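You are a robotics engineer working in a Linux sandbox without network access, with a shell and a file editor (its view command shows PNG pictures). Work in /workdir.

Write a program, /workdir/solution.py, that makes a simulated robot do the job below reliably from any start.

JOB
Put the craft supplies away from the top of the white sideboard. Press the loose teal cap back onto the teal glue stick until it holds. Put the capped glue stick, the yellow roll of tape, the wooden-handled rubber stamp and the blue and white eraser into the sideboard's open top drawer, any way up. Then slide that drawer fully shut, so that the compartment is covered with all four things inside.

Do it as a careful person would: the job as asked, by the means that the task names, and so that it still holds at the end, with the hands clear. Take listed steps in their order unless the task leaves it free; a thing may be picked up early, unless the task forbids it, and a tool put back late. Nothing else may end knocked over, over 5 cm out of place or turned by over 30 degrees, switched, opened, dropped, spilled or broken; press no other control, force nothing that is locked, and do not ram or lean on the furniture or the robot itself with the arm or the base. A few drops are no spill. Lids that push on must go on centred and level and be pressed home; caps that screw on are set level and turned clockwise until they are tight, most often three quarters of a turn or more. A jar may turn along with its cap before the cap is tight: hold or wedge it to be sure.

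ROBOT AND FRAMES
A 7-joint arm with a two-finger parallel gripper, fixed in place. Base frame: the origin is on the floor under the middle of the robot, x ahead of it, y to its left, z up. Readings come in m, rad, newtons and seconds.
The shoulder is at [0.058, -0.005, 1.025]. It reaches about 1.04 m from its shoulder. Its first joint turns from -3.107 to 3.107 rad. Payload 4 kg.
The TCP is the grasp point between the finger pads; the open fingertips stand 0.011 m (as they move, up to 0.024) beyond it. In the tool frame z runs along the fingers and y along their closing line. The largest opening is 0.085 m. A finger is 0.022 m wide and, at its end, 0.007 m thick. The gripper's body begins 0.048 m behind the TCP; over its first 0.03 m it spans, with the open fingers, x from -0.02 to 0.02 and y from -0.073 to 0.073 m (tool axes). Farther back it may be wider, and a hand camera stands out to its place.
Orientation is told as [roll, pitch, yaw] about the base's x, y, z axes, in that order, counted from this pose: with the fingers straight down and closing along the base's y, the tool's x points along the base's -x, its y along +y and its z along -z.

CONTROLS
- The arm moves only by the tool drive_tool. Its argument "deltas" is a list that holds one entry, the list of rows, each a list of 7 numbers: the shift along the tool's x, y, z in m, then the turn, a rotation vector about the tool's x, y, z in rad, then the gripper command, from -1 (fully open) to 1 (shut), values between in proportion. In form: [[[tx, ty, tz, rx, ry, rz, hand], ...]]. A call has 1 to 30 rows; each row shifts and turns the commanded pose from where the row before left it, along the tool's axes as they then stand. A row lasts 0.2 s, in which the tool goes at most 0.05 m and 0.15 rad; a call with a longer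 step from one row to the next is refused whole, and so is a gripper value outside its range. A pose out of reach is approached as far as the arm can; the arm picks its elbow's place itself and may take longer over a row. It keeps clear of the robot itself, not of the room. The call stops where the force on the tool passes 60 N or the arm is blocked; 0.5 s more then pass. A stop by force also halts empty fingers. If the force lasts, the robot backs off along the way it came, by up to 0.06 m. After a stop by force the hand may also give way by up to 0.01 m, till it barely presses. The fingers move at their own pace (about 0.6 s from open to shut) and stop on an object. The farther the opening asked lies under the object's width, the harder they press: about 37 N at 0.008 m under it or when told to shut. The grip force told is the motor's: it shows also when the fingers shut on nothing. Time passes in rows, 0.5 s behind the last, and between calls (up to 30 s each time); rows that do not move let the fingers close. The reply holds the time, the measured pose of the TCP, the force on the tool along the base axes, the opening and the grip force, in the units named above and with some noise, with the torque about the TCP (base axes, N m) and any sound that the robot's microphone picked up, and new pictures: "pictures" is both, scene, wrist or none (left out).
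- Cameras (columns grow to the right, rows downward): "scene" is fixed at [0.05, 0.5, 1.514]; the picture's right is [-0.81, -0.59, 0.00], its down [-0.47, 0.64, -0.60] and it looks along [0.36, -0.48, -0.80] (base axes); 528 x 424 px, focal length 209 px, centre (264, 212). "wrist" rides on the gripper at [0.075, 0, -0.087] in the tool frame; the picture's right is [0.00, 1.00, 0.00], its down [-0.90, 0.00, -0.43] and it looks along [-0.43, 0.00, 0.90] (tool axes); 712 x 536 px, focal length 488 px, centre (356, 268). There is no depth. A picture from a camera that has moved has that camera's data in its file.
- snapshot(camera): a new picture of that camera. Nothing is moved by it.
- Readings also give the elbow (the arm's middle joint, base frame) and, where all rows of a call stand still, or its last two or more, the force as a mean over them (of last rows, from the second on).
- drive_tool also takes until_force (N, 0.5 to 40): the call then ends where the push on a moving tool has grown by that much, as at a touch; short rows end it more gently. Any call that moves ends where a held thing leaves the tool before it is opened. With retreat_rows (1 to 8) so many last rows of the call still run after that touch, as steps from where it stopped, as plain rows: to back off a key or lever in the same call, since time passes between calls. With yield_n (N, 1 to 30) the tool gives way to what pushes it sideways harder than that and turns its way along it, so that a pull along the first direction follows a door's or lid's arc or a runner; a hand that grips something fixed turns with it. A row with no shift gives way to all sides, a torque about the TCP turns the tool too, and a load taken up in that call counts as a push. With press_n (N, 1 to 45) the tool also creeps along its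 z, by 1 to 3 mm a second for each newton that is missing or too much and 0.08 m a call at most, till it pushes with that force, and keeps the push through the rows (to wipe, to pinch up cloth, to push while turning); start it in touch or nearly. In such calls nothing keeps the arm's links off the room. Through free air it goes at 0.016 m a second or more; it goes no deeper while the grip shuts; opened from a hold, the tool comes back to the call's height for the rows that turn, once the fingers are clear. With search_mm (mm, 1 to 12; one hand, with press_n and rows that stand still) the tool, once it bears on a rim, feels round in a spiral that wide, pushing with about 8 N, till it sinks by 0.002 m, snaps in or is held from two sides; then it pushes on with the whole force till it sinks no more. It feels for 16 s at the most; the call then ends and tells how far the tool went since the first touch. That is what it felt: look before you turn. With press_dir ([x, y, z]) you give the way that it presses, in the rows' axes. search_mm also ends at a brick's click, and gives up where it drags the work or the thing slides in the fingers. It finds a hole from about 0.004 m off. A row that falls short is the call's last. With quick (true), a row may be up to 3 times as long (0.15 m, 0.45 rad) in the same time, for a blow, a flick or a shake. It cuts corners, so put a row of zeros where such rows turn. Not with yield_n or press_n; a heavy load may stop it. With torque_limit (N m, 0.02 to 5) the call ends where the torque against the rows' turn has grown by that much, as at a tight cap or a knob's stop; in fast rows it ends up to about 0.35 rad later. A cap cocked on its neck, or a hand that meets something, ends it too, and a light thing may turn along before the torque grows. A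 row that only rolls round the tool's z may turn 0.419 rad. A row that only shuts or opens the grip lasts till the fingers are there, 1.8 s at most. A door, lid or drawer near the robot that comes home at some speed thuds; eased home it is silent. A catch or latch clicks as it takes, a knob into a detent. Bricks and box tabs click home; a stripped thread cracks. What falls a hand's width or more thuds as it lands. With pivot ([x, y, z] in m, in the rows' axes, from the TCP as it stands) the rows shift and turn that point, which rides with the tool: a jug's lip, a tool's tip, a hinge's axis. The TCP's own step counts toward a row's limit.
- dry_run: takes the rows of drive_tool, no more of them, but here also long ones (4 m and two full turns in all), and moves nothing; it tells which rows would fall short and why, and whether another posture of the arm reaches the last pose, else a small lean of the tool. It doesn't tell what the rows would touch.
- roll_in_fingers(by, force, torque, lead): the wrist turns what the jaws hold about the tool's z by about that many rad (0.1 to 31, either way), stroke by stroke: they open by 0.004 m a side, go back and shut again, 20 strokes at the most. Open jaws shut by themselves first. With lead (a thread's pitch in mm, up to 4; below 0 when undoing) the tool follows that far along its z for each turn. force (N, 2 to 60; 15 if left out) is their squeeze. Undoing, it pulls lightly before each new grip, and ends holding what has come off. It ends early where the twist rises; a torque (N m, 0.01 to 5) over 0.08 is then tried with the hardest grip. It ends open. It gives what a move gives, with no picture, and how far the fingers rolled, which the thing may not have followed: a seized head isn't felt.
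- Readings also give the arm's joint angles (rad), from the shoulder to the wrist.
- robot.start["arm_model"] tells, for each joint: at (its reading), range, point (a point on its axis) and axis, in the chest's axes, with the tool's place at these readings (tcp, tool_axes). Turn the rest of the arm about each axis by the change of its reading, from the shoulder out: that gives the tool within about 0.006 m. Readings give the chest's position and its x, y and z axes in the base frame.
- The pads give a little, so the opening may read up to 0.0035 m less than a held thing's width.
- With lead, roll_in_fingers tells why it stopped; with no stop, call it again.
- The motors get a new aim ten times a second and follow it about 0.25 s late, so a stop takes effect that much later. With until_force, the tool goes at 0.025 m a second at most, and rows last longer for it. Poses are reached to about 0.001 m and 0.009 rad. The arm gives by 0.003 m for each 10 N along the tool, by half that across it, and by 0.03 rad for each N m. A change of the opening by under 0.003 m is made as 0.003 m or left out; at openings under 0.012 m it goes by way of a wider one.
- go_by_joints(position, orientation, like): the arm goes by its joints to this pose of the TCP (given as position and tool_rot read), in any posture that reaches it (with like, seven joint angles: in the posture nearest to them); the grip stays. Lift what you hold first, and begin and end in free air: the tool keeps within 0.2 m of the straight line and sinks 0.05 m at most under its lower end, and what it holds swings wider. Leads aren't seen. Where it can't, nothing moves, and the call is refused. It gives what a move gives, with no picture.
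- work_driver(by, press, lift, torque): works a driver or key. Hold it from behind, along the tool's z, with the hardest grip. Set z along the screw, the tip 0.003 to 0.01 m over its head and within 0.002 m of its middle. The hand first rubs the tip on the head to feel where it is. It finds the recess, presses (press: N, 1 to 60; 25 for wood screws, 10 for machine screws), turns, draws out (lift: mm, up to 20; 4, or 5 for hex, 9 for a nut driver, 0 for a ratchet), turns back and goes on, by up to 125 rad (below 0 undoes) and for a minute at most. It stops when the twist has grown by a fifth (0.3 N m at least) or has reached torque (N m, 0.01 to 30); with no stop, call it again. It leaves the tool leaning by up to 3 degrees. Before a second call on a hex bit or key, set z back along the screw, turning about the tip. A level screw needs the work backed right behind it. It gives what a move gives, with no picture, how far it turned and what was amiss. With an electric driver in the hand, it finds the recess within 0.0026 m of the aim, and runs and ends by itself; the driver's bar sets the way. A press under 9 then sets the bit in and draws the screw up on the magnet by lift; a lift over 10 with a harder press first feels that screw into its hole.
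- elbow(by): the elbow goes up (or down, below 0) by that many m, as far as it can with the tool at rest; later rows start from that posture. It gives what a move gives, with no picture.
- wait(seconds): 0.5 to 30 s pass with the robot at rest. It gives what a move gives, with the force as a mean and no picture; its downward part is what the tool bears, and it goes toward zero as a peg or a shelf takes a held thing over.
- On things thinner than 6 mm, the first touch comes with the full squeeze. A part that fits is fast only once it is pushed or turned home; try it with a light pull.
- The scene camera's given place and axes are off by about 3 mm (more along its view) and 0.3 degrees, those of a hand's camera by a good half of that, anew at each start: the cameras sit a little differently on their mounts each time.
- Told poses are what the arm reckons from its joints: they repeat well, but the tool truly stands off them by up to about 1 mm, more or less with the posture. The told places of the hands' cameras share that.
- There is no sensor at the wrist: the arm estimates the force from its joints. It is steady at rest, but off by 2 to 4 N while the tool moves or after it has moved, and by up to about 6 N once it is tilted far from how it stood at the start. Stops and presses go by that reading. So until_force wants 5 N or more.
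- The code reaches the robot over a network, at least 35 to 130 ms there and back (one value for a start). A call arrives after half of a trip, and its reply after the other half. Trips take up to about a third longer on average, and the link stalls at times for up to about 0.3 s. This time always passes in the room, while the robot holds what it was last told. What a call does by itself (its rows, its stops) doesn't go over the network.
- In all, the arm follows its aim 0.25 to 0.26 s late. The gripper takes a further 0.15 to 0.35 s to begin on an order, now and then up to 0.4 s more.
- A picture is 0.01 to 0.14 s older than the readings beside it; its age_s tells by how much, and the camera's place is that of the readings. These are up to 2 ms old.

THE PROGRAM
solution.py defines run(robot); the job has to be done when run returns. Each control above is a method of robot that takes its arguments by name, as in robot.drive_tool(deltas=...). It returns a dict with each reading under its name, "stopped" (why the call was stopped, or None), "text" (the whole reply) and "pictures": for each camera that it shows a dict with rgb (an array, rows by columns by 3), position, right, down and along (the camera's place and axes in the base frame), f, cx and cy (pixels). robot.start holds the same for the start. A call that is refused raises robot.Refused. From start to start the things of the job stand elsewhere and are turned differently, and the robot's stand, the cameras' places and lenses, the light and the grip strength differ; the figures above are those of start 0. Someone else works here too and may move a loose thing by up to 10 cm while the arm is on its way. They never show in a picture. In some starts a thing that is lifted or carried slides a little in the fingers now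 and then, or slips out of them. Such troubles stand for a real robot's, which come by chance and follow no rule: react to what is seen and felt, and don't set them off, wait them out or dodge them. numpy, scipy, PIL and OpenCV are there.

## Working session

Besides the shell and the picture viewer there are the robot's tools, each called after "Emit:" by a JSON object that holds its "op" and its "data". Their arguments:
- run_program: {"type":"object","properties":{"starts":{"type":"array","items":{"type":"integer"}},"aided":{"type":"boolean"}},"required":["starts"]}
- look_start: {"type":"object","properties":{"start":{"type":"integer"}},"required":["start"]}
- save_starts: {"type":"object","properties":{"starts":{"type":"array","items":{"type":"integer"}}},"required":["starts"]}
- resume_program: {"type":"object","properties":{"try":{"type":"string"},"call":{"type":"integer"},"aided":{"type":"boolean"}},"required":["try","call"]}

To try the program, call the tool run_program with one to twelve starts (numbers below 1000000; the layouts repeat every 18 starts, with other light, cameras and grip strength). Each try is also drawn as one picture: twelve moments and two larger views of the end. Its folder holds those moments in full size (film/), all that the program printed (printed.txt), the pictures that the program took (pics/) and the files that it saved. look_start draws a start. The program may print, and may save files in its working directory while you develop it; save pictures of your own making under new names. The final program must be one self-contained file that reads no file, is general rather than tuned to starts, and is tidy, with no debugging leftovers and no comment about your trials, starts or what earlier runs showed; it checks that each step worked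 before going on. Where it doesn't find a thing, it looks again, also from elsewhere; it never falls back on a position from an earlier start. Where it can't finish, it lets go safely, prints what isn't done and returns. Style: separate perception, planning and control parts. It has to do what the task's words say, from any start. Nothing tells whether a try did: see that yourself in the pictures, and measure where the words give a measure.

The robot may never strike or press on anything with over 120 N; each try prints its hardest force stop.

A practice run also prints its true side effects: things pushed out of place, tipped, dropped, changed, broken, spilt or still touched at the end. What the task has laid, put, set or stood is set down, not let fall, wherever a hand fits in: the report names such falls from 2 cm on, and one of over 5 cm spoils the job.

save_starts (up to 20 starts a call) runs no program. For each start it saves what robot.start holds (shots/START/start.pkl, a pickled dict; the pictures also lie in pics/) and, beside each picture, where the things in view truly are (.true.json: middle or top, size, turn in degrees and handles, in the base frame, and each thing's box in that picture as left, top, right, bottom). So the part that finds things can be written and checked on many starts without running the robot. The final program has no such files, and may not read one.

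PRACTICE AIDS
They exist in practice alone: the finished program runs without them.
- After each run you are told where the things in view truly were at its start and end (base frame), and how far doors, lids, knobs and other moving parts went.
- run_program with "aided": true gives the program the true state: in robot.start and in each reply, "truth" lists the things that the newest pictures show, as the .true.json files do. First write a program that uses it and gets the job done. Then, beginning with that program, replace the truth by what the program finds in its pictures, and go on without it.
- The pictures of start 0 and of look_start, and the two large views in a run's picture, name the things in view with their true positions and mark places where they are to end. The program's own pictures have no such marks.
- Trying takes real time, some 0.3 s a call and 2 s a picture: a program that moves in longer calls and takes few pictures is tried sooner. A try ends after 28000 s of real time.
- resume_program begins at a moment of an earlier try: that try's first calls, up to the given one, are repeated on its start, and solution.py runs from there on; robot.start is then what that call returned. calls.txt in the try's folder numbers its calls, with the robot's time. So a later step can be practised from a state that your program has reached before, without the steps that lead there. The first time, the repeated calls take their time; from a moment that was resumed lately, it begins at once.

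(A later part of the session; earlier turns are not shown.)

Emit:
{"op": "run_program", "data": {"starts": [0,1,3,4,5,6,7,8,9], "aided": true}}

```text
start 0: the program ran to its end; ended at 28 s after 11 calls; force stops 0; side effects: none; picture: runs/008_start0/film.png
truly, at the start (base frame, m): glue stick middle [0.823, 0.212, 0.842], turned 88.0 degrees; washi tape roll middle [0.767, 0.284, 0.807], turned -105.0 degrees; top sideboard drawer inside top [0.58, 0.27, 0.576], turned -90.0 degrees; rubber stamp middle [0.798, 0.094, 0.839], turned 67.0 degrees; eraser middle [0.921, -0.029, 0.806], turned 137.0 degrees; top sideboard drawer middle [0.518, 0.27, 0.628], slid to 0.28 (shut 0.0, open 0.348); sponge middle [0.728, -0.11, 0.816]
truly, at the end (base frame, m): glue stick middle [0.823, 0.212, 0.842], turned 88.0 degrees; washi tape roll middle [0.767, 0.284, 0.807], turned -105.0 degrees; top sideboard drawer inside top [0.58, 0.27, 0.576], turned -90.0 degrees; rubber stamp middle [0.798, 0.094, 0.839], turned 67.0 degrees; eraser middle [0.921, -0.029, 0.806], turned 137.0 degrees; top sideboard drawer middle [0.518, 0.27, 0.628], slid to 0.28 (shut 0.0, open 0.348); art brush middle [0.972, 0.101, 0.924], turned 94.0 degrees; tall glass middle [0.986, 0.086, 0.875], turned 0.0 degrees; Advent journal cover middle [0.938, -0.131, 0.819], turned to -0.0 degrees (shut 0.0, open 175.0); Advent journal middle [0.938, -0.129, 0.81], turned -90.0 degrees; desk lamp plug middle [1.088, -0.11, 0.93], turned -90.0 degrees; sponge middle [0.728, -0.11, 0.816]; desk lamp cord middle [1.042, -0.21, 0.817]; glue stick cap middle [0.73, 0.207, 0.812], turned 0.0 degrees; measuring jug middle [0.968, 0.287, 0.872], turned -60.0 degrees; desk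 lamp middle [0.864, -0.37, 1.028], turned -90.0 degrees
truly, parts that move: top sideboard drawer slides from 0 (shut) to 348 (open) mm: 280 at the start, 280 to 280 on the way, 280 at the end; kitchen scale tare button slides from 0 (shut) to 2 (open) mm: -0 at the start, -0 to -0 on the way, -0 at the end; water mister trigger turns from 0 (shut) to 20 (open) degrees: -0 at the start, -0 to -0 on the way, -0 at the end; Advent journal cover turns from 0 (shut) to 175 (open) degrees: -0 at the start, -0 to -0 on the way, -0 at the end
spin None 0.0002 [-0.459, 0.438, 0.237, 1.201, -0.098, 1.511, -1.271] [0.219, -0.0851, 1.405]
spin None 0.0003 [-0.597, 0.44, 0.007, 1.194, -0.003, 1.51, -0.161] [0.205, -0.105, 1.4059]
drawer None 0.0009 [0.14, 0.024, -0.593, 1.7, 0.307, 0.944, -0.581] [0.0671, -0.0049, 1.4461]
top None 0.0012 [0.426, 0.536, -0.527, 1.299, 0.805, 0.869, -0.904] [0.2549, 0.082, 1.3879]
top None 0.0008 [-0.063, 0.278, -0.571, 1.674, 0.602, 0.621, -0.684] [0.1711, -0.0131, 1.43]
top None 0.0005 [-0.642, 0.216, -0.663, 1.756, 0.244, 0.52, -0.159] [0.1251, -0.0568, 1.4371]
glue stick cap None 0.0007 [0.054, 0.85, -0.545, 1.101, 0.52, 0.955, -0.293] [0.374, 0.011, 1.3049]
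glue stick None 0.0013 [0.066, 0.923, -0.476, 1.042, 0.583, 0.677, -0.33] [0.3939, 0.0161, 1.2809]
washi tape roll None 0.001 [0.145, 0.857, -0.487, 1.194, 0.634, 0.607, -0.407] [0.3728, 0.04, 1.303]
rubber stamp None 0.0013 [-0.054, 0.951, -0.494, 0.862, 0.466, 1.061, -0.204] [0.4, -0.0249, 1.2721]
eraser None 0.0013 [-0.183, 1.004, -0.368, 0.97, 0.604, 0.44, -0.363] [0.4069, -0.0701, 1.253]

start 1: the program ran to its end; ended at 26 s after 11 calls; force stops 0; side effects: none; picture: runs/008_start1/film.png
truly, at the start (base frame, m): glue stick middle [0.349, 0.629, 0.842], turned -129.0 degrees; washi tape roll middle [0.436, 0.687, 0.807], turned -28.0 degrees; top sideboard drawer inside top [0.219, 0.601, 0.576], turned -45.0 degrees; rubber stamp middle [0.475, 0.604, 0.839], turned -125.0 degrees; eraser middle [0.599, 0.667, 0.806], turned -18.0 degrees; top sideboard drawer middle [0.176, 0.557, 0.628], slid to 0.28 (shut 0.0, open 0.348)
truly, at the end (base frame, m): glue stick middle [0.349, 0.629, 0.842], turned -129.0 degrees; washi tape roll middle [0.436, 0.687, 0.807], turned -28.0 degrees; rubber stamp middle [0.475, 0.604, 0.839], turned -125.0 degrees; eraser middle [0.599, 0.667, 0.806], turned -18.0 degrees; top sideboard drawer middle [0.176, 0.557, 0.628], slid to 0.28 (shut 0.0, open 0.348); art brush middle [0.657, 0.718, 0.924], turned 139.0 degrees; art brush middle [0.659, 0.731, 0.926], turned 143.0 degrees; art brush middle [0.675, 0.739, 0.926], turned 95.0 degrees; art brush middle [0.686, 0.736, 0.926], turned 63.0 degrees; tall glass middle [0.677, 0.718, 0.875], turned 45.0 degrees; measuring jug middle [0.521, 0.848, 0.872], turned -15.0 degrees; Advent journal cover middle [0.756, 0.57, 0.819], turned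 to -0.0 degrees (shut 0.0, open 175.0); Advent journal middle [0.755, 0.572, 0.81], turned -45.0 degrees; desk lamp plug middle [0.847, 0.692, 0.93], turned -45.0 degrees; sponge middle [0.593, 0.437, 0.816]; desk lamp cord middle [0.885, 0.589, 0.817]
truly, parts that move: top sideboard drawer slides from 0 (shut) to 348 (open) mm: 280 at the start, 280 to 280 on the way, 280 at the end; kitchen scale tare button slides from 0 (shut) to 2 (open) mm: -0 at the start, -0 to -0 on the way, -0 at the end; book press platen slides from 0 (shut) to 56 (open) mm: 0 at the start, 0 to 0 on the way, 0 at the end; Advent journal cover turns from 0 (shut) to 175 (open) degrees: -0 at the start, -0 to -0 on the way, -0 at the end
spin None 0.0004 [1.381, 0.112, 0.021, 1.543, -0.003, 1.491, 0.897] [0.0741, 0.0451, 1.443]
spin None 0.0004 [1.414, 0.108, 0.054, 1.548, -0.003, 1.485, 0.005] [0.0731, 0.045, 1.443]
drawer None 0.0011 [1.543, 0.099, -0.017, 1.618, 0.307, 0.953, -0.602] [0.067, 0.0407, 1.444]
top None 0.0007 [1.396, 0.6, -0.284, 1.138, 0.635, 0.871, -0.778] [0.1061, 0.2308, 1.373]
top None 0.0008 [1.016, 0.321, -0.29, 1.576, 0.503, 0.637, -0.625] [0.134, 0.109, 1.4248]
top None 0.0003 [0.506, 0.22, -0.344, 1.717, 0.178, 0.52, -0.143] [0.141, 0.038, 1.4359]
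glue stick cap None 0.0011 [0.918, 0.845, -0.326, 1.04, 0.318, 0.946, -0.178] [0.2551, 0.246, 1.3052]
glue stick None 0.0003 [0.974, 0.792, -0.342, 1.15, 0.326, 0.894, -0.201] [0.2319, 0.244, 1.3217]
washi tape roll None 0.0008 [0.939, 0.874, -0.286, 1.087, 0.367, 0.618, -0.222] [0.2549, 0.2561, 1.296]
rubber stamp None 0.0009 [0.848, 0.895, -0.304, 0.93, 0.293, 1.002, -0.145] [0.2811, 0.242, 1.289]
eraser None 0.001 [0.803, 0.977, -0.209, 0.99, 0.36, 0.401, -0.223] [0.3061, 0.2472, 1.2611]

start 3: the program ran to its end; ended at 27 s after 11 calls; force stops 0; side effects: none; picture: runs/008_start3/film.png
truly, at the start (base frame, m): glue stick middle [0.63, 0.351, 0.842], turned -23.0 degrees; washi tape roll middle [0.77, 0.376, 0.807], turned -82.0 degrees; top sideboard drawer inside top [0.53, 0.42, 0.576], turned -90.0 degrees; rubber stamp middle [0.694, 0.161, 0.839], turned -135.0 degrees; eraser middle [0.893, 0.21, 0.806], turned 80.0 degrees; top sideboard drawer middle [0.468, 0.42, 0.628], slid to 0.28 (shut 0.0, open 0.348)
truly, at the end (base frame, m): glue stick middle [0.63, 0.351, 0.842], turned -23.0 degrees; washi tape roll middle [0.77, 0.376, 0.807], turned -82.0 degrees; top sideboard drawer inside top [0.53, 0.42, 0.576], turned -90.0 degrees; rubber stamp middle [0.694, 0.161, 0.839], turned -135.0 degrees; eraser middle [0.893, 0.21, 0.806], turned 80.0 degrees; top sideboard drawer middle [0.468, 0.42, 0.628], slid to 0.28 (shut 0.0, open 0.348); art brush middle [0.951, 0.293, 0.924], turned 94.0 degrees; art brush middle [0.962, 0.3, 0.926], turned 98.0 degrees; art brush middle [0.985, 0.284, 0.926], turned 18.0 degrees; art brush middle [0.979, 0.295, 0.926], turned 50.0 degrees; tall glass middle [0.965, 0.278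, 0.875], turned 0.0 degrees; Advent journal cover middle [0.888, 0.019, 0.819], turned to -0.0 degrees (shut 0.0, open 175.0); Advent journal middle [0.888, 0.021, 0.81], turned -90.0 degrees; measuring jug middle [0.946, 0.48, 0.872], turned -60.0 degrees; glue stick cap middle [0.709, 0.4, 0.812], turned 0.0 degrees; sponge middle [0.678, 0.04, 0.816]
truly, parts that move: top sideboard drawer slides from 0 (shut) to 348 (open) mm: 280 at the start, 280 to 280 on the way, 280 at the end; kitchen scale tare button slides from 0 (shut) to 2 (open) mm: -0 at the start, -0 to -0 on the way, -0 at the end; Advent journal cover turns from 0 (shut) to 175 (open) degrees: -0 at the start, -0 to -0 on the way, -0 at the end; water mister trigger turns from 0 (shut) to 20 (open) degrees: -0 at the start, -0 to -0 on the way, -0 at the end
spin None 0.0002 [1.328, 0.246, 0.15, 1.37, -0.037, 1.527, 0.993] [0.0901, 0.0988, 1.4328]
spin None 0.0005 [1.438, 0.25, 0.305, 1.374, -0.077, 1.531, 0.07] [0.08, 0.1038, 1.4321]
drawer None 0.0005 [1.47, 0.173, 0.529, 1.552, 0.234, 0.983, -0.644] [0.074, 0.0742, 1.4389]
top None 0.0007 [1.161, 0.668, 0.469, 1.031, 0.038, 0.869, -0.517] [0.17, 0.239, 1.3531]
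top None 0.0006 [1.11, 0.298, 0.571, 1.634, 0.122, 0.592, -0.438] [0.122, 0.1107, 1.426]
top None 0.0006 [0.846, 0.065, 0.639, 1.899, 0.093, 0.492, -0.194] [0.086, 0.019, 1.444]
glue stick cap None 0.0007 [0.665, 0.805, 0.232, 1.208, -0.319, 0.559, 0.222] [0.303, 0.1831, 1.316]
glue stick None 0.0007 [0.703, 0.714, 0.291, 1.274, -0.276, 0.834, 0.19] [0.2751, 0.175, 1.342]
washi tape roll None 0.0004 [0.592, 0.909, 0.26, 0.99, -0.33, 0.677, 0.195] [0.3402, 0.1812, 1.282]
rubber stamp None 0.0008 [0.433, 0.682, 0.335, 1.344, -0.316, 0.81, 0.229] [0.3049, 0.107, 1.3501]
eraser None 0.001 [0.335, 0.967, 0.223, 0.995, -0.412, 0.41, 0.283] [0.3899, 0.1092, 1.262]

start 4: the program ran to its end; ended at 26 s after 11 calls; force stops 0; side effects: none; picture: runs/008_start4/film.png
truly, at the start (base frame, m): glue stick middle [0.769, -0.139, 0.842], turned -13.0 degrees; washi tape roll middle [0.676, -0.243, 0.807], turned 78.0 degrees; top sideboard drawer inside top [0.601, -0.148, 0.576], turned -135.0 degrees; rubber stamp middle [0.583, -0.355, 0.839], turned -110.0 degrees; eraser middle [0.611, -0.536, 0.806], turned 173.0 degrees; top sideboard drawer middle [0.557, -0.105, 0.628], slid to 0.28 (shut 0.0, open 0.348); sponge middle [0.437, -0.522, 0.816]; glue stick cap middle [0.723, -0.298, 0.812], turned -45.0 degrees
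truly, at the end (base frame, m): glue stick middle [0.769, -0.139, 0.842], turned -13.0 degrees; washi tape roll middle [0.676, -0.243, 0.807], turned 78.0 degrees; rubber stamp middle [0.583, -0.355, 0.839], turned -110.0 degrees; eraser middle [0.611, -0.536, 0.806], turned 173.0 degrees; top sideboard drawer middle [0.557, -0.105, 0.628], slid to 0.28 (shut 0.0, open 0.348); Advent journal cover middle [0.571, -0.685, 0.819], turned to -0.0 degrees (shut 0.0, open 175.0); Advent journal middle [0.572, -0.684, 0.81], turned -135.0 degrees; sponge middle [0.437, -0.522, 0.816]; tall glass middle [0.818, -0.566, 0.875], turned -45.0 degrees; desk lamp cord middle [0.589, -0.814, 0.817]; measuring jug middle [0.948, -0.41, 0.872], turned -105.0 degrees; desk lamp middle [0.349, -0.801, 1.028], turned -135.0 degrees
truly, parts that move: top sideboard drawer slides from 0 (shut) to 348 (open) mm: 280 at the start, 280 to 280 on the way, 280 at the end; kitchen scale tare button slides from 0 (shut) to 2 (open) mm: -0 at the start, -0 to -0 on the way, -0 at the end; Advent journal cover turns from 0 (shut) to 175 (open) degrees: -0 at the start, -0 to -0 on the way, -0 at the end
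spin None 0.0002 [-0.59, 0.456, 0.23, 1.15, -0.099, 1.548, -1.21] [0.212, -0.1079, 1.402]
spin None 0.0002 [-0.719, 0.457, 0.012, 1.14, -0.007, 1.55, -0.148] [0.196, -0.1261, 1.4021]
drawer None 0.0003 [-0.258, -0.038, -0.262, 1.761, 0.298, 0.946, -0.614] [0.041, -0.0009, 1.4449]
top None 0.0006 [-0.157, 0.45, -0.236, 1.379, 0.62, 0.782, -0.836] [0.239, -0.034, 1.4039]
top None 0.0003 [-0.536, 0.178, -0.204, 1.754, 0.4, 0.571, -0.548] [0.12, -0.042, 1.439]
top None 0.0009 [-0.963, 0.089, -0.106, 1.864, -0.056, 0.489, 0.093] [0.077, -0.0331, 1.4441]
glue stick cap None 0.0006 [-0.503, 0.867, -0.19, 0.967, 0.182, 0.974, -0.091] [0.338, -0.159, 1.2981]
glue stick None 0.0003 [-0.304, 0.86, -0.25, 0.99, 0.234, 0.967, -0.117] [0.3621, -0.1, 1.301]
washi tape roll None 0.0004 [-0.496, 0.707, -0.213, 1.29, 0.195, 0.812, -0.12] [0.297, -0.134, 1.3459]
rubber stamp None 0.0007 [-0.712, 0.637, -0.19, 1.419, 0.173, 0.749, -0.113] [0.2451, -0.1671, 1.3641]
eraser None 0.0005 [-0.836, 0.826, -0.12, 1.161, 0.145, 0.567, -0.084] [0.263, -0.233, 1.311]

start 5: the program ran to its end; ended at 26 s after 11 calls; force stops 0; side effects: none; picture: runs/008_start5/film.png
truly, at the start (base frame, m): glue stick middle [0.382, 0.624, 0.842], turned 138.0 degrees; washi tape roll middle [0.434, 0.604, 0.807], turned -31.0 degrees; top sideboard drawer inside top [0.219, 0.53, 0.576], turned -45.0 degrees; rubber stamp middle [0.477, 0.472, 0.839], turned -92.0 degrees; top sideboard drawer middle [0.176, 0.487, 0.628], slid to 0.28 (shut 0.0, open 0.348)
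truly, at the end (base frame, m): glue stick middle [0.382, 0.624, 0.842], turned 138.0 degrees; washi tape roll middle [0.434, 0.604, 0.807], turned -31.0 degrees; rubber stamp middle [0.477, 0.472, 0.839], turned -92.0 degrees; eraser middle [0.436, 0.682, 0.806], turned -56.0 degrees; top sideboard drawer middle [0.176, 0.487, 0.628], slid to 0.28 (shut 0.0, open 0.348); measuring jug middle [0.501, 0.797, 0.872], turned -15.0 degrees; tall glass middle [0.657, 0.667, 0.875], turned 45.0 degrees; kitchen scale middle [0.233, 0.825, 0.809], turned -45.0 degrees; water mister middle [0.382, 0.973, 0.912], turned -45.0 degrees; sponge middle [0.593, 0.366, 0.816]; Advent journal middle [0.755, 0.501, 0.81], turned -45.0 degrees; Advent journal cover middle [0.756, 0.499, 0.819], turned to -0.0 degrees (shut 0.0, open 175.0); desk lamp plug middle [0.847, 0.621, 0.93], turned -45.0 degrees
truly, parts that move: top sideboard drawer slides from 0 (shut) to 348 (open) mm: 280 at the start, 280 to 280 on the way, 280 at the end; kitchen scale tare button slides from 0 (shut) to 2 (open) mm: -0 at the start, -0 to -0 on the way, -0 at the end; Advent journal cover turns from 0 (shut) to 175 (open) degrees: -0 at the start, -0 to -0 on the way, -0 at the end
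spin None 0.0003 [0.827, 0.047, -0.005, 1.532, 0.0, 1.564, 1.161] [0.078, 0.011, 1.445]
spin None 0.0003 [0.84, 0.047, 0.009, 1.534, 0.0, 1.564, 0.005] [0.0771, 0.0111, 1.4451]
drawer None 0.0012 [1.114, -0.07, -0.407, 1.787, 0.257, 0.937, -0.562] [0.0512, -0.031, 1.4438]
top None 0.0009 [1.337, 0.426, -0.316, 1.431, 0.665, 0.77, -0.869] [0.1051, 0.166, 1.4088]
top None 0.001 [0.922, 0.166, -0.302, 1.782, 0.44, 0.56, -0.572] [0.105, 0.0501, 1.44]
top None 0.0009 [0.436, 0.096, -0.246, 1.859, -0.058, 0.496, 0.122] [0.0969, 0.0111, 1.444]
glue stick cap None 0.0011 [0.913, 0.705, -0.244, 1.304, 0.227, 0.806, -0.15] [0.2301, 0.2111, 1.346]
glue stick None 0.0012 [0.977, 0.805, -0.246, 1.103, 0.234, 0.909, -0.136] [0.233, 0.248, 1.3172]
washi tape roll None 0.0012 [0.913, 0.824, -0.229, 1.059, 0.22, 0.932, -0.124] [0.253, 0.2399, 1.3121]
rubber stamp None 0.0011 [0.721, 0.637, -0.208, 1.421, 0.185, 0.754, -0.127] [0.251, 0.16, 1.364]
eraser None 0.0012 [0.97, 0.855, -0.204, 1.114, 0.265, 0.597, -0.168] [0.243, 0.258, 1.3021]

start 6: the program ran to its end; ended at 23 s after 11 calls; force stops 0; side effects: none; picture: runs/008_start6/film.png
truly, at the start (base frame, m): glue stick middle [0.401, 0.614, 0.842], turned 151.0 degrees; top sideboard drawer inside top [0.219, 0.53, 0.576], turned -45.0 degrees; rubber stamp middle [0.581, 0.494, 0.839], turned -38.0 degrees; eraser middle [0.689, 0.291, 0.806], turned 13.0 degrees; top sideboard drawer middle [0.176, 0.487, 0.628], slid to 0.28 (shut 0.0, open 0.348)
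truly, at the end (base frame, m): glue stick middle [0.401, 0.614, 0.842], turned 151.0 degrees; rubber stamp middle [0.581, 0.494, 0.839], turned -38.0 degrees; eraser middle [0.689, 0.291, 0.806], turned 13.0 degrees; top sideboard drawer middle [0.176, 0.487, 0.628], slid to 0.28 (shut 0.0, open 0.348); sponge middle [0.593, 0.366, 0.816]; desk lamp middle [0.872, 0.278, 1.028], turned -45.0 degrees; Advent journal cover middle [0.756, 0.5, 0.819], turned to -0.0 degrees (shut 0.0, open 175.0); Advent journal middle [0.755, 0.501, 0.81], turned -45.0 degrees; tall glass middle [0.699, 0.624, 0.875], turned 45.0 degrees
truly, parts that move: top sideboard drawer slides from 0 (shut) to 348 (open) mm: 280 at the start, 280 to 280 on the way, 280 at the end; kitchen scale tare button slides from 0 (shut) to 2 (open) mm: -0 at the start, -0 to -0 on the way, -0 at the end; book press platen slides from 0 (shut) to 56 (open) mm: 0 at the start, 0 to 0 on the way, 0 at the end; Advent journal cover turns from 0 (shut) to 175 (open) degrees: -0 at the start, -0 to -0 on the way, -0 at the end
spin stopped in row 8: the arm was blocked (arm near the robot's body); the commanded pose is now the measured one 0.0004 [1.536, 0.194, -0.351, 1.41, 0.065, 1.552, 0.923] [0.069, 0.0789, 1.438]
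spin stopped in row 4: the arm was blocked (arm near the robot's body); the commanded pose is now the measured one 0.0005 [1.541, 0.194, -0.344, 1.41, 0.063, 1.552, 0.826] [0.0681, 0.0789, 1.438]
drawer stopped in row 2: the arm was blocked (arm near the robot's body); the commanded pose is now the measured one 0.1755 [1.522, 0.194, -0.339, 1.408, 0.051, 1.536, 0.815] [0.0701, 0.0791, 1.4379]
top None 0.0272 [1.714, 0.358, 0.279, 1.473, 0.119, 0.705, -0.349] [0.044, 0.1479, 1.418]
top None 0.0014 [1.506, 0.154, 0.382, 1.792, 0.159, 0.522, -0.326] [0.07, 0.0669, 1.4401]
top None 0.0015 [1.068, 0.087, 0.438, 1.873, -0.223, 0.497, 0.265] [0.0839, 0.032, 1.444]
glue stick cap None 0.0019 [1.154, 0.675, 0.353, 1.365, -0.33, 0.803, 0.243] [0.1718, 0.2399, 1.3519]
glue stick None 0.002 [1.227, 0.803, 0.351, 1.112, -0.337, 0.927, 0.202] [0.1681, 0.2841, 1.316]
washi tape roll None 0.002 [1.236, 0.846, 0.284, 1.131, -0.38, 0.607, 0.25] [0.1691, 0.2971, 1.302]
rubber stamp None 0.0024 [0.932, 0.85, 0.403, 1.026, -0.384, 0.977, 0.222] [0.2539, 0.2519, 1.3011]
eraser None 0.0026 [0.653, 0.792, 0.457, 1.162, -0.436, 0.918, 0.278] [0.303, 0.178, 1.318]

start 7: the program ran to its end; ended at 28 s after 11 calls; force stops 0; side effects: none; picture: runs/008_start7/film.png
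truly, at the start (base frame, m): glue stick middle [0.443, 0.526, 0.842], turned 44.0 degrees; washi tape roll middle [0.53, 0.638, 0.807], turned 44.0 degrees; top sideboard drawer inside top [0.431, 0.389, 0.576], turned -45.0 degrees; rubber stamp middle [0.841, 0.319, 0.839], turned 99.0 degrees; eraser middle [0.563, 0.373, 0.806], turned 60.0 degrees; top sideboard drawer middle [0.388, 0.345, 0.628], slid to 0.28 (shut 0.0, open 0.348)
truly, at the end (base frame, m): glue stick middle [0.443, 0.526, 0.842], turned 44.0 degrees; washi tape roll middle [0.53, 0.638, 0.807], turned 44.0 degrees; top sideboard drawer inside top [0.431, 0.389, 0.576], turned -45.0 degrees; rubber stamp middle [0.841, 0.319, 0.839], turned 99.0 degrees; eraser middle [0.563, 0.373, 0.806], turned 60.0 degrees; top sideboard drawer middle [0.388, 0.345, 0.628], slid to 0.28 (shut 0.0, open 0.348); glue stick cap middle [0.593, 0.523, 0.812], turned 45.0 degrees; sponge middle [0.805, 0.225, 0.816]; tall glass middle [0.861, 0.617, 0.875], turned 45.0 degrees; thread spool middle [0.398, 0.212, 0.597], turned -43.0 degrees; measuring jug middle [0.705, 0.748, 0.872], turned -15.0 degrees; thread spool middle [0.365, 0.246, 0.597], turned -41.0 degrees; thread spool middle [0.332, 0.281, 0.597], turned -57.0 degrees; Advent journal cover middle [0.968, 0.358, 0.819], turned to -0.0 degrees (shut 0.0, open 175.0); Advent journal middle [0.967, 0.36, 0.81], turned -45.0 degrees; kitchen scale middle [0.436, 0.776, 0.809], turned -45.0 degrees
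truly, parts that move: top sideboard drawer slides from 0 (shut) to 348 (open) mm: 280 at the start, 280 to 280 on the way, 280 at the end; kitchen scale tare button slides from 0 (shut) to 2 (open) mm: -0 at the start, -0 to -0 on the way, -0 at the end; Advent journal cover turns from 0 (shut) to 175 (open) degrees: -0 at the start, -0 to -0 on the way, -0 at the end; book press crank turns from 0 (shut) to 2520 (open) degrees: 0.1 at the start, 0.1 to 0.1 on the way, 0.1 at the end
spin None 0.0004 [1.11, 0.26, 0.257, 1.381, -0.066, 1.513, 1.164] [0.1141, 0.096, 1.4312]
spin None 0.0005 [1.243, 0.265, 0.442, 1.388, -0.113, 1.515, 0.086] [0.1018, 0.1049, 1.4299]
drawer None 0.0009 [1.326, -0.202, 0.407, 1.89, 0.171, 0.892, -0.176] [0.0461, -0.0812, 1.4381]
top None 0.0005 [1.379, 0.25, 0.354, 1.676, 0.03, 0.541, -0.185] [0.0861, 0.103, 1.4319]
top None 0.0003 [0.88, 0.204, 0.295, 1.731, -0.283, 0.532, 0.326] [0.12, 0.0629, 1.4371]
top None 0.0007 [0.443, 0.368, 0.311, 1.504, -0.581, 0.702, 0.738] [0.2008, 0.061, 1.4169]
glue stick cap None 0.0006 [0.916, 0.918, 0.377, 0.876, -0.36, 1.042, 0.173] [0.2688, 0.2631, 1.278]
glue stick None 0.0002 [1.141, 0.679, 0.358, 1.356, -0.33, 0.805, 0.239] [0.1759, 0.2392, 1.351]
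washi tape roll None 0.0003 [1.068, 0.883, 0.307, 1.054, -0.387, 0.649, 0.236] [0.222, 0.2832, 1.29]
rubber stamp None 0.0009 [0.504, 0.934, 0.272, 1.08, -0.529, 0.379, 0.379] [0.359, 0.1594, 1.274]
eraser None 0.0004 [0.852, 0.628, 0.367, 1.454, -0.333, 0.764, 0.26] [0.228, 0.1841, 1.3639]

start 8: the program ran to its end; ended at 27 s after 11 calls; force stops 0; side effects: none; picture: runs/008_start8/film.png
truly, at the start (base frame, m): glue stick middle [0.708, 0.09, 0.842], turned -98.0 degrees; washi tape roll middle [0.838, 0.114, 0.807], turned 87.0 degrees; top sideboard drawer inside top [0.58, 0.07, 0.576], turned -90.0 degrees; rubber stamp middle [0.903, -0.07, 0.839], turned 84.0 degrees; eraser middle [0.742, -0.1, 0.806], turned 109.0 degrees; top sideboard drawer middle [0.518, 0.07, 0.628], slid to 0.28 (shut 0.0, open 0.348)
truly, at the end (base frame, m): glue stick middle [0.708, 0.09, 0.842], turned -98.0 degrees; washi tape roll middle [0.838, 0.114, 0.807], turned 87.0 degrees; top sideboard drawer inside top [0.58, 0.07, 0.576], turned -90.0 degrees; rubber stamp middle [0.903, -0.07, 0.839], turned 84.0 degrees; eraser middle [0.742, -0.1, 0.806], turned 109.0 degrees; top sideboard drawer middle [0.518, 0.07, 0.628], slid to 0.28 (shut 0.0, open 0.348); sponge middle [0.728, -0.31, 0.816]; glue stick cap middle [0.73, 0.134, 0.812], turned 0.0 degrees; art brush middle [0.972, 0.027, 0.924], turned 94.0 degrees; tall glass middle [0.986, 0.012, 0.875], turned 0.0 degrees; Advent journal cover middle [0.938, -0.331, 0.819], turned to -0.0 degrees (shut 0.0, open 175.0); Advent journal middle [0.938, -0.329, 0.81], turned -90.0 degrees; measuring jug middle [0.968, 0.214, 0.872], turned -60.0 degrees; desk lamp plug middle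 [1.088, -0.31, 0.93], turned -90.0 degrees
truly, parts that move: top sideboard drawer slides from 0 (shut) to 348 (open) mm: 280 at the start, 280 to 280 on the way, 280 at the end; kitchen scale tare button slides from 0 (shut) to 2 (open) mm: -0 at the start, -0 to -0 on the way, -0 at the end; Advent journal cover turns from 0 (shut) to 175 (open) degrees: -0 at the start, -0 to -0 on the way, -0 at the end; water mister trigger turns from 0 (shut) to 20 (open) degrees: -0 at the start, -0 to -0 on the way, -0 at the end
spin None 0.0002 [-0.138, 0.216, 0.344, 1.377, -0.073, 1.564, -1.353] [0.151, -0.0179, 1.4352]
spin None 0.0005 [-0.265, 0.213, 0.175, 1.375, -0.037, 1.559, -0.08] [0.145, -0.0291, 1.4361]
drawer None 0.0009 [0.049, -0.194, -0.134, 1.888, 0.037, 0.897, -0.119] [-0.022, -0.009, 1.437]
top None 0.0009 [0.237, 0.267, -0.257, 1.648, 0.463, 0.604, -0.595] [0.168, 0.02, 1.4311]
top None 0.0007 [-0.243, 0.168, -0.258, 1.773, 0.089, 0.503, -0.063] [0.125, -0.022, 1.4399]
top None 0.0007 [-0.663, 0.286, -0.244, 1.618, -0.209, 0.581, 0.422] [0.1492, -0.0769, 1.429]
glue stick cap None 0.0008 [0.108, 0.75, -0.171, 1.197, 0.155, 0.855, -0.091] [0.3451, 0.025, 1.3329]
glue stick None 0.0004 [0.044, 0.684, -0.161, 1.326, 0.143, 0.792, -0.086] [0.325, 0.0061, 1.3511]
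washi tape roll None 0.0007 [0.082, 0.866, -0.133, 1.079, 0.161, 0.606, -0.093] [0.379, 0.0208, 1.2982]
rubber stamp None 0.0007 [-0.127, 0.935, -0.087, 1.063, 0.134, 0.346, -0.075] [0.3949, -0.0479, 1.275]
eraser None 0.001 [-0.201, 0.759, -0.101, 1.171, 0.089, 0.864, -0.045] [0.3419, -0.0631, 1.331]

start 9: the program ran to its end; ended at 25 s after 11 calls; force stops 0; side effects: none; picture: runs/008_start9/film.png
truly, at the start (base frame, m): glue stick middle [0.706, 0.202, 0.842], turned 42.0 degrees; washi tape roll middle [0.764, 0.2, 0.807], turned 17.0 degrees; top sideboard drawer inside top [0.58, 0.17, 0.576], turned -90.0 degrees; rubber stamp middle [0.792, 0.043, 0.839], turned 97.0 degrees; eraser middle [0.878, -0.087, 0.806], turned -151.0 degrees; top sideboard drawer middle [0.518, 0.17, 0.628], slid to 0.28 (shut 0.0, open 0.348); sponge middle [0.728, -0.21, 0.816]; glue stick cap middle [0.684, 0.15, 0.812], turned 0.0 degrees
truly, at the end (base frame, m): glue stick middle [0.706, 0.202, 0.842], turned 42.0 degrees; washi tape roll middle [0.764, 0.2, 0.807], turned 17.0 degrees; top sideboard drawer inside top [0.58, 0.17, 0.576], turned -90.0 degrees; rubber stamp middle [0.792, 0.043, 0.839], turned 97.0 degrees; eraser middle [0.878, -0.087, 0.806], turned -151.0 degrees; top sideboard drawer middle [0.518, 0.17, 0.628], slid to 0.28 (shut 0.0, open 0.348); tall glass middle [0.94, 0.028, 0.875], turned 0.0 degrees; Advent journal cover middle [0.938, -0.231, 0.819], turned to -0.0 degrees (shut 0.0, open 175.0); Advent journal middle [0.938, -0.229, 0.81], turned -90.0 degrees; sponge middle [0.728, -0.21, 0.816]; desk lamp plug middle [1.088, -0.21, 0.93], turned -90.0 degrees; desk lamp cord middle [1.042, -0.31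, 0.817]; glue stick cap middle [0.684, 0.15, 0.812], turned 0.0 degrees; measuring jug middle [0.921, 0.23, 0.872], turned -60.0 degrees; desk lamp middle [0.864, -0.47, 1.028], turned -90.0 degrees
truly, parts that move: top sideboard drawer slides from 0 (shut) to 348 (open) mm: 280 at the start, 280 to 280 on the way, 280 at the end; kitchen scale tare button slides from 0 (shut) to 2 (open) mm: -0 at the start, -0 to -0 on the way, -0 at the end; Advent journal cover turns from 0 (shut) to 175 (open) degrees: -0 at the start, -0 to -0 on the way, -0 at the end
spin None 0.0004 [0.354, 0.162, 0.656, 1.613, -0.099, 1.4, -1.442] [0.129, 0.019, 1.439]
spin None 0.0004 [0.204, 0.157, 0.471, 1.604, -0.068, 1.401, -0.098] [0.128, 0.008, 1.44]
drawer None 0.001 [0.565, -0.119, 0.044, 1.838, 0.234, 0.911, -0.435] [0.0209, -0.0308, 1.4429]
top None 0.0012 [0.663, 0.353, 0.093, 1.515, 0.337, 0.641, -0.569] [0.1779, 0.0859, 1.419]
top None 0.0009 [0.257, 0.173, 0.087, 1.765, 0.108, 0.508, -0.18] [0.1321, 0.0129, 1.4389]
top None 0.0012 [-0.225, 0.195, 0.089, 1.737, -0.29, 0.538, 0.403] [0.139, -0.024, 1.437]
glue stick cap None 0.0011 [0.283, 0.648, 0.087, 1.384, -0.08, 0.764, 0.065] [0.3061, 0.066, 1.36]
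glue stick None 0.0013 [0.335, 0.726, 0.073, 1.23, -0.072, 0.838, 0.051] [0.3259, 0.087, 1.3389]
washi tape roll None 0.0014 [0.304, 0.867, 0.08, 0.948, -0.079, 0.979, 0.049] [0.3682, 0.091, 1.296]
rubber stamp None 0.0017 [0.099, 0.871, 0.113, 0.944, -0.11, 0.981, 0.066] [0.3811, 0.027, 1.2952]
eraser None 0.0017 [-0.084, 0.874, 0.061, 1.189, -0.173, 0.281, 0.15] [0.3818, -0.0321, 1.2938]
```

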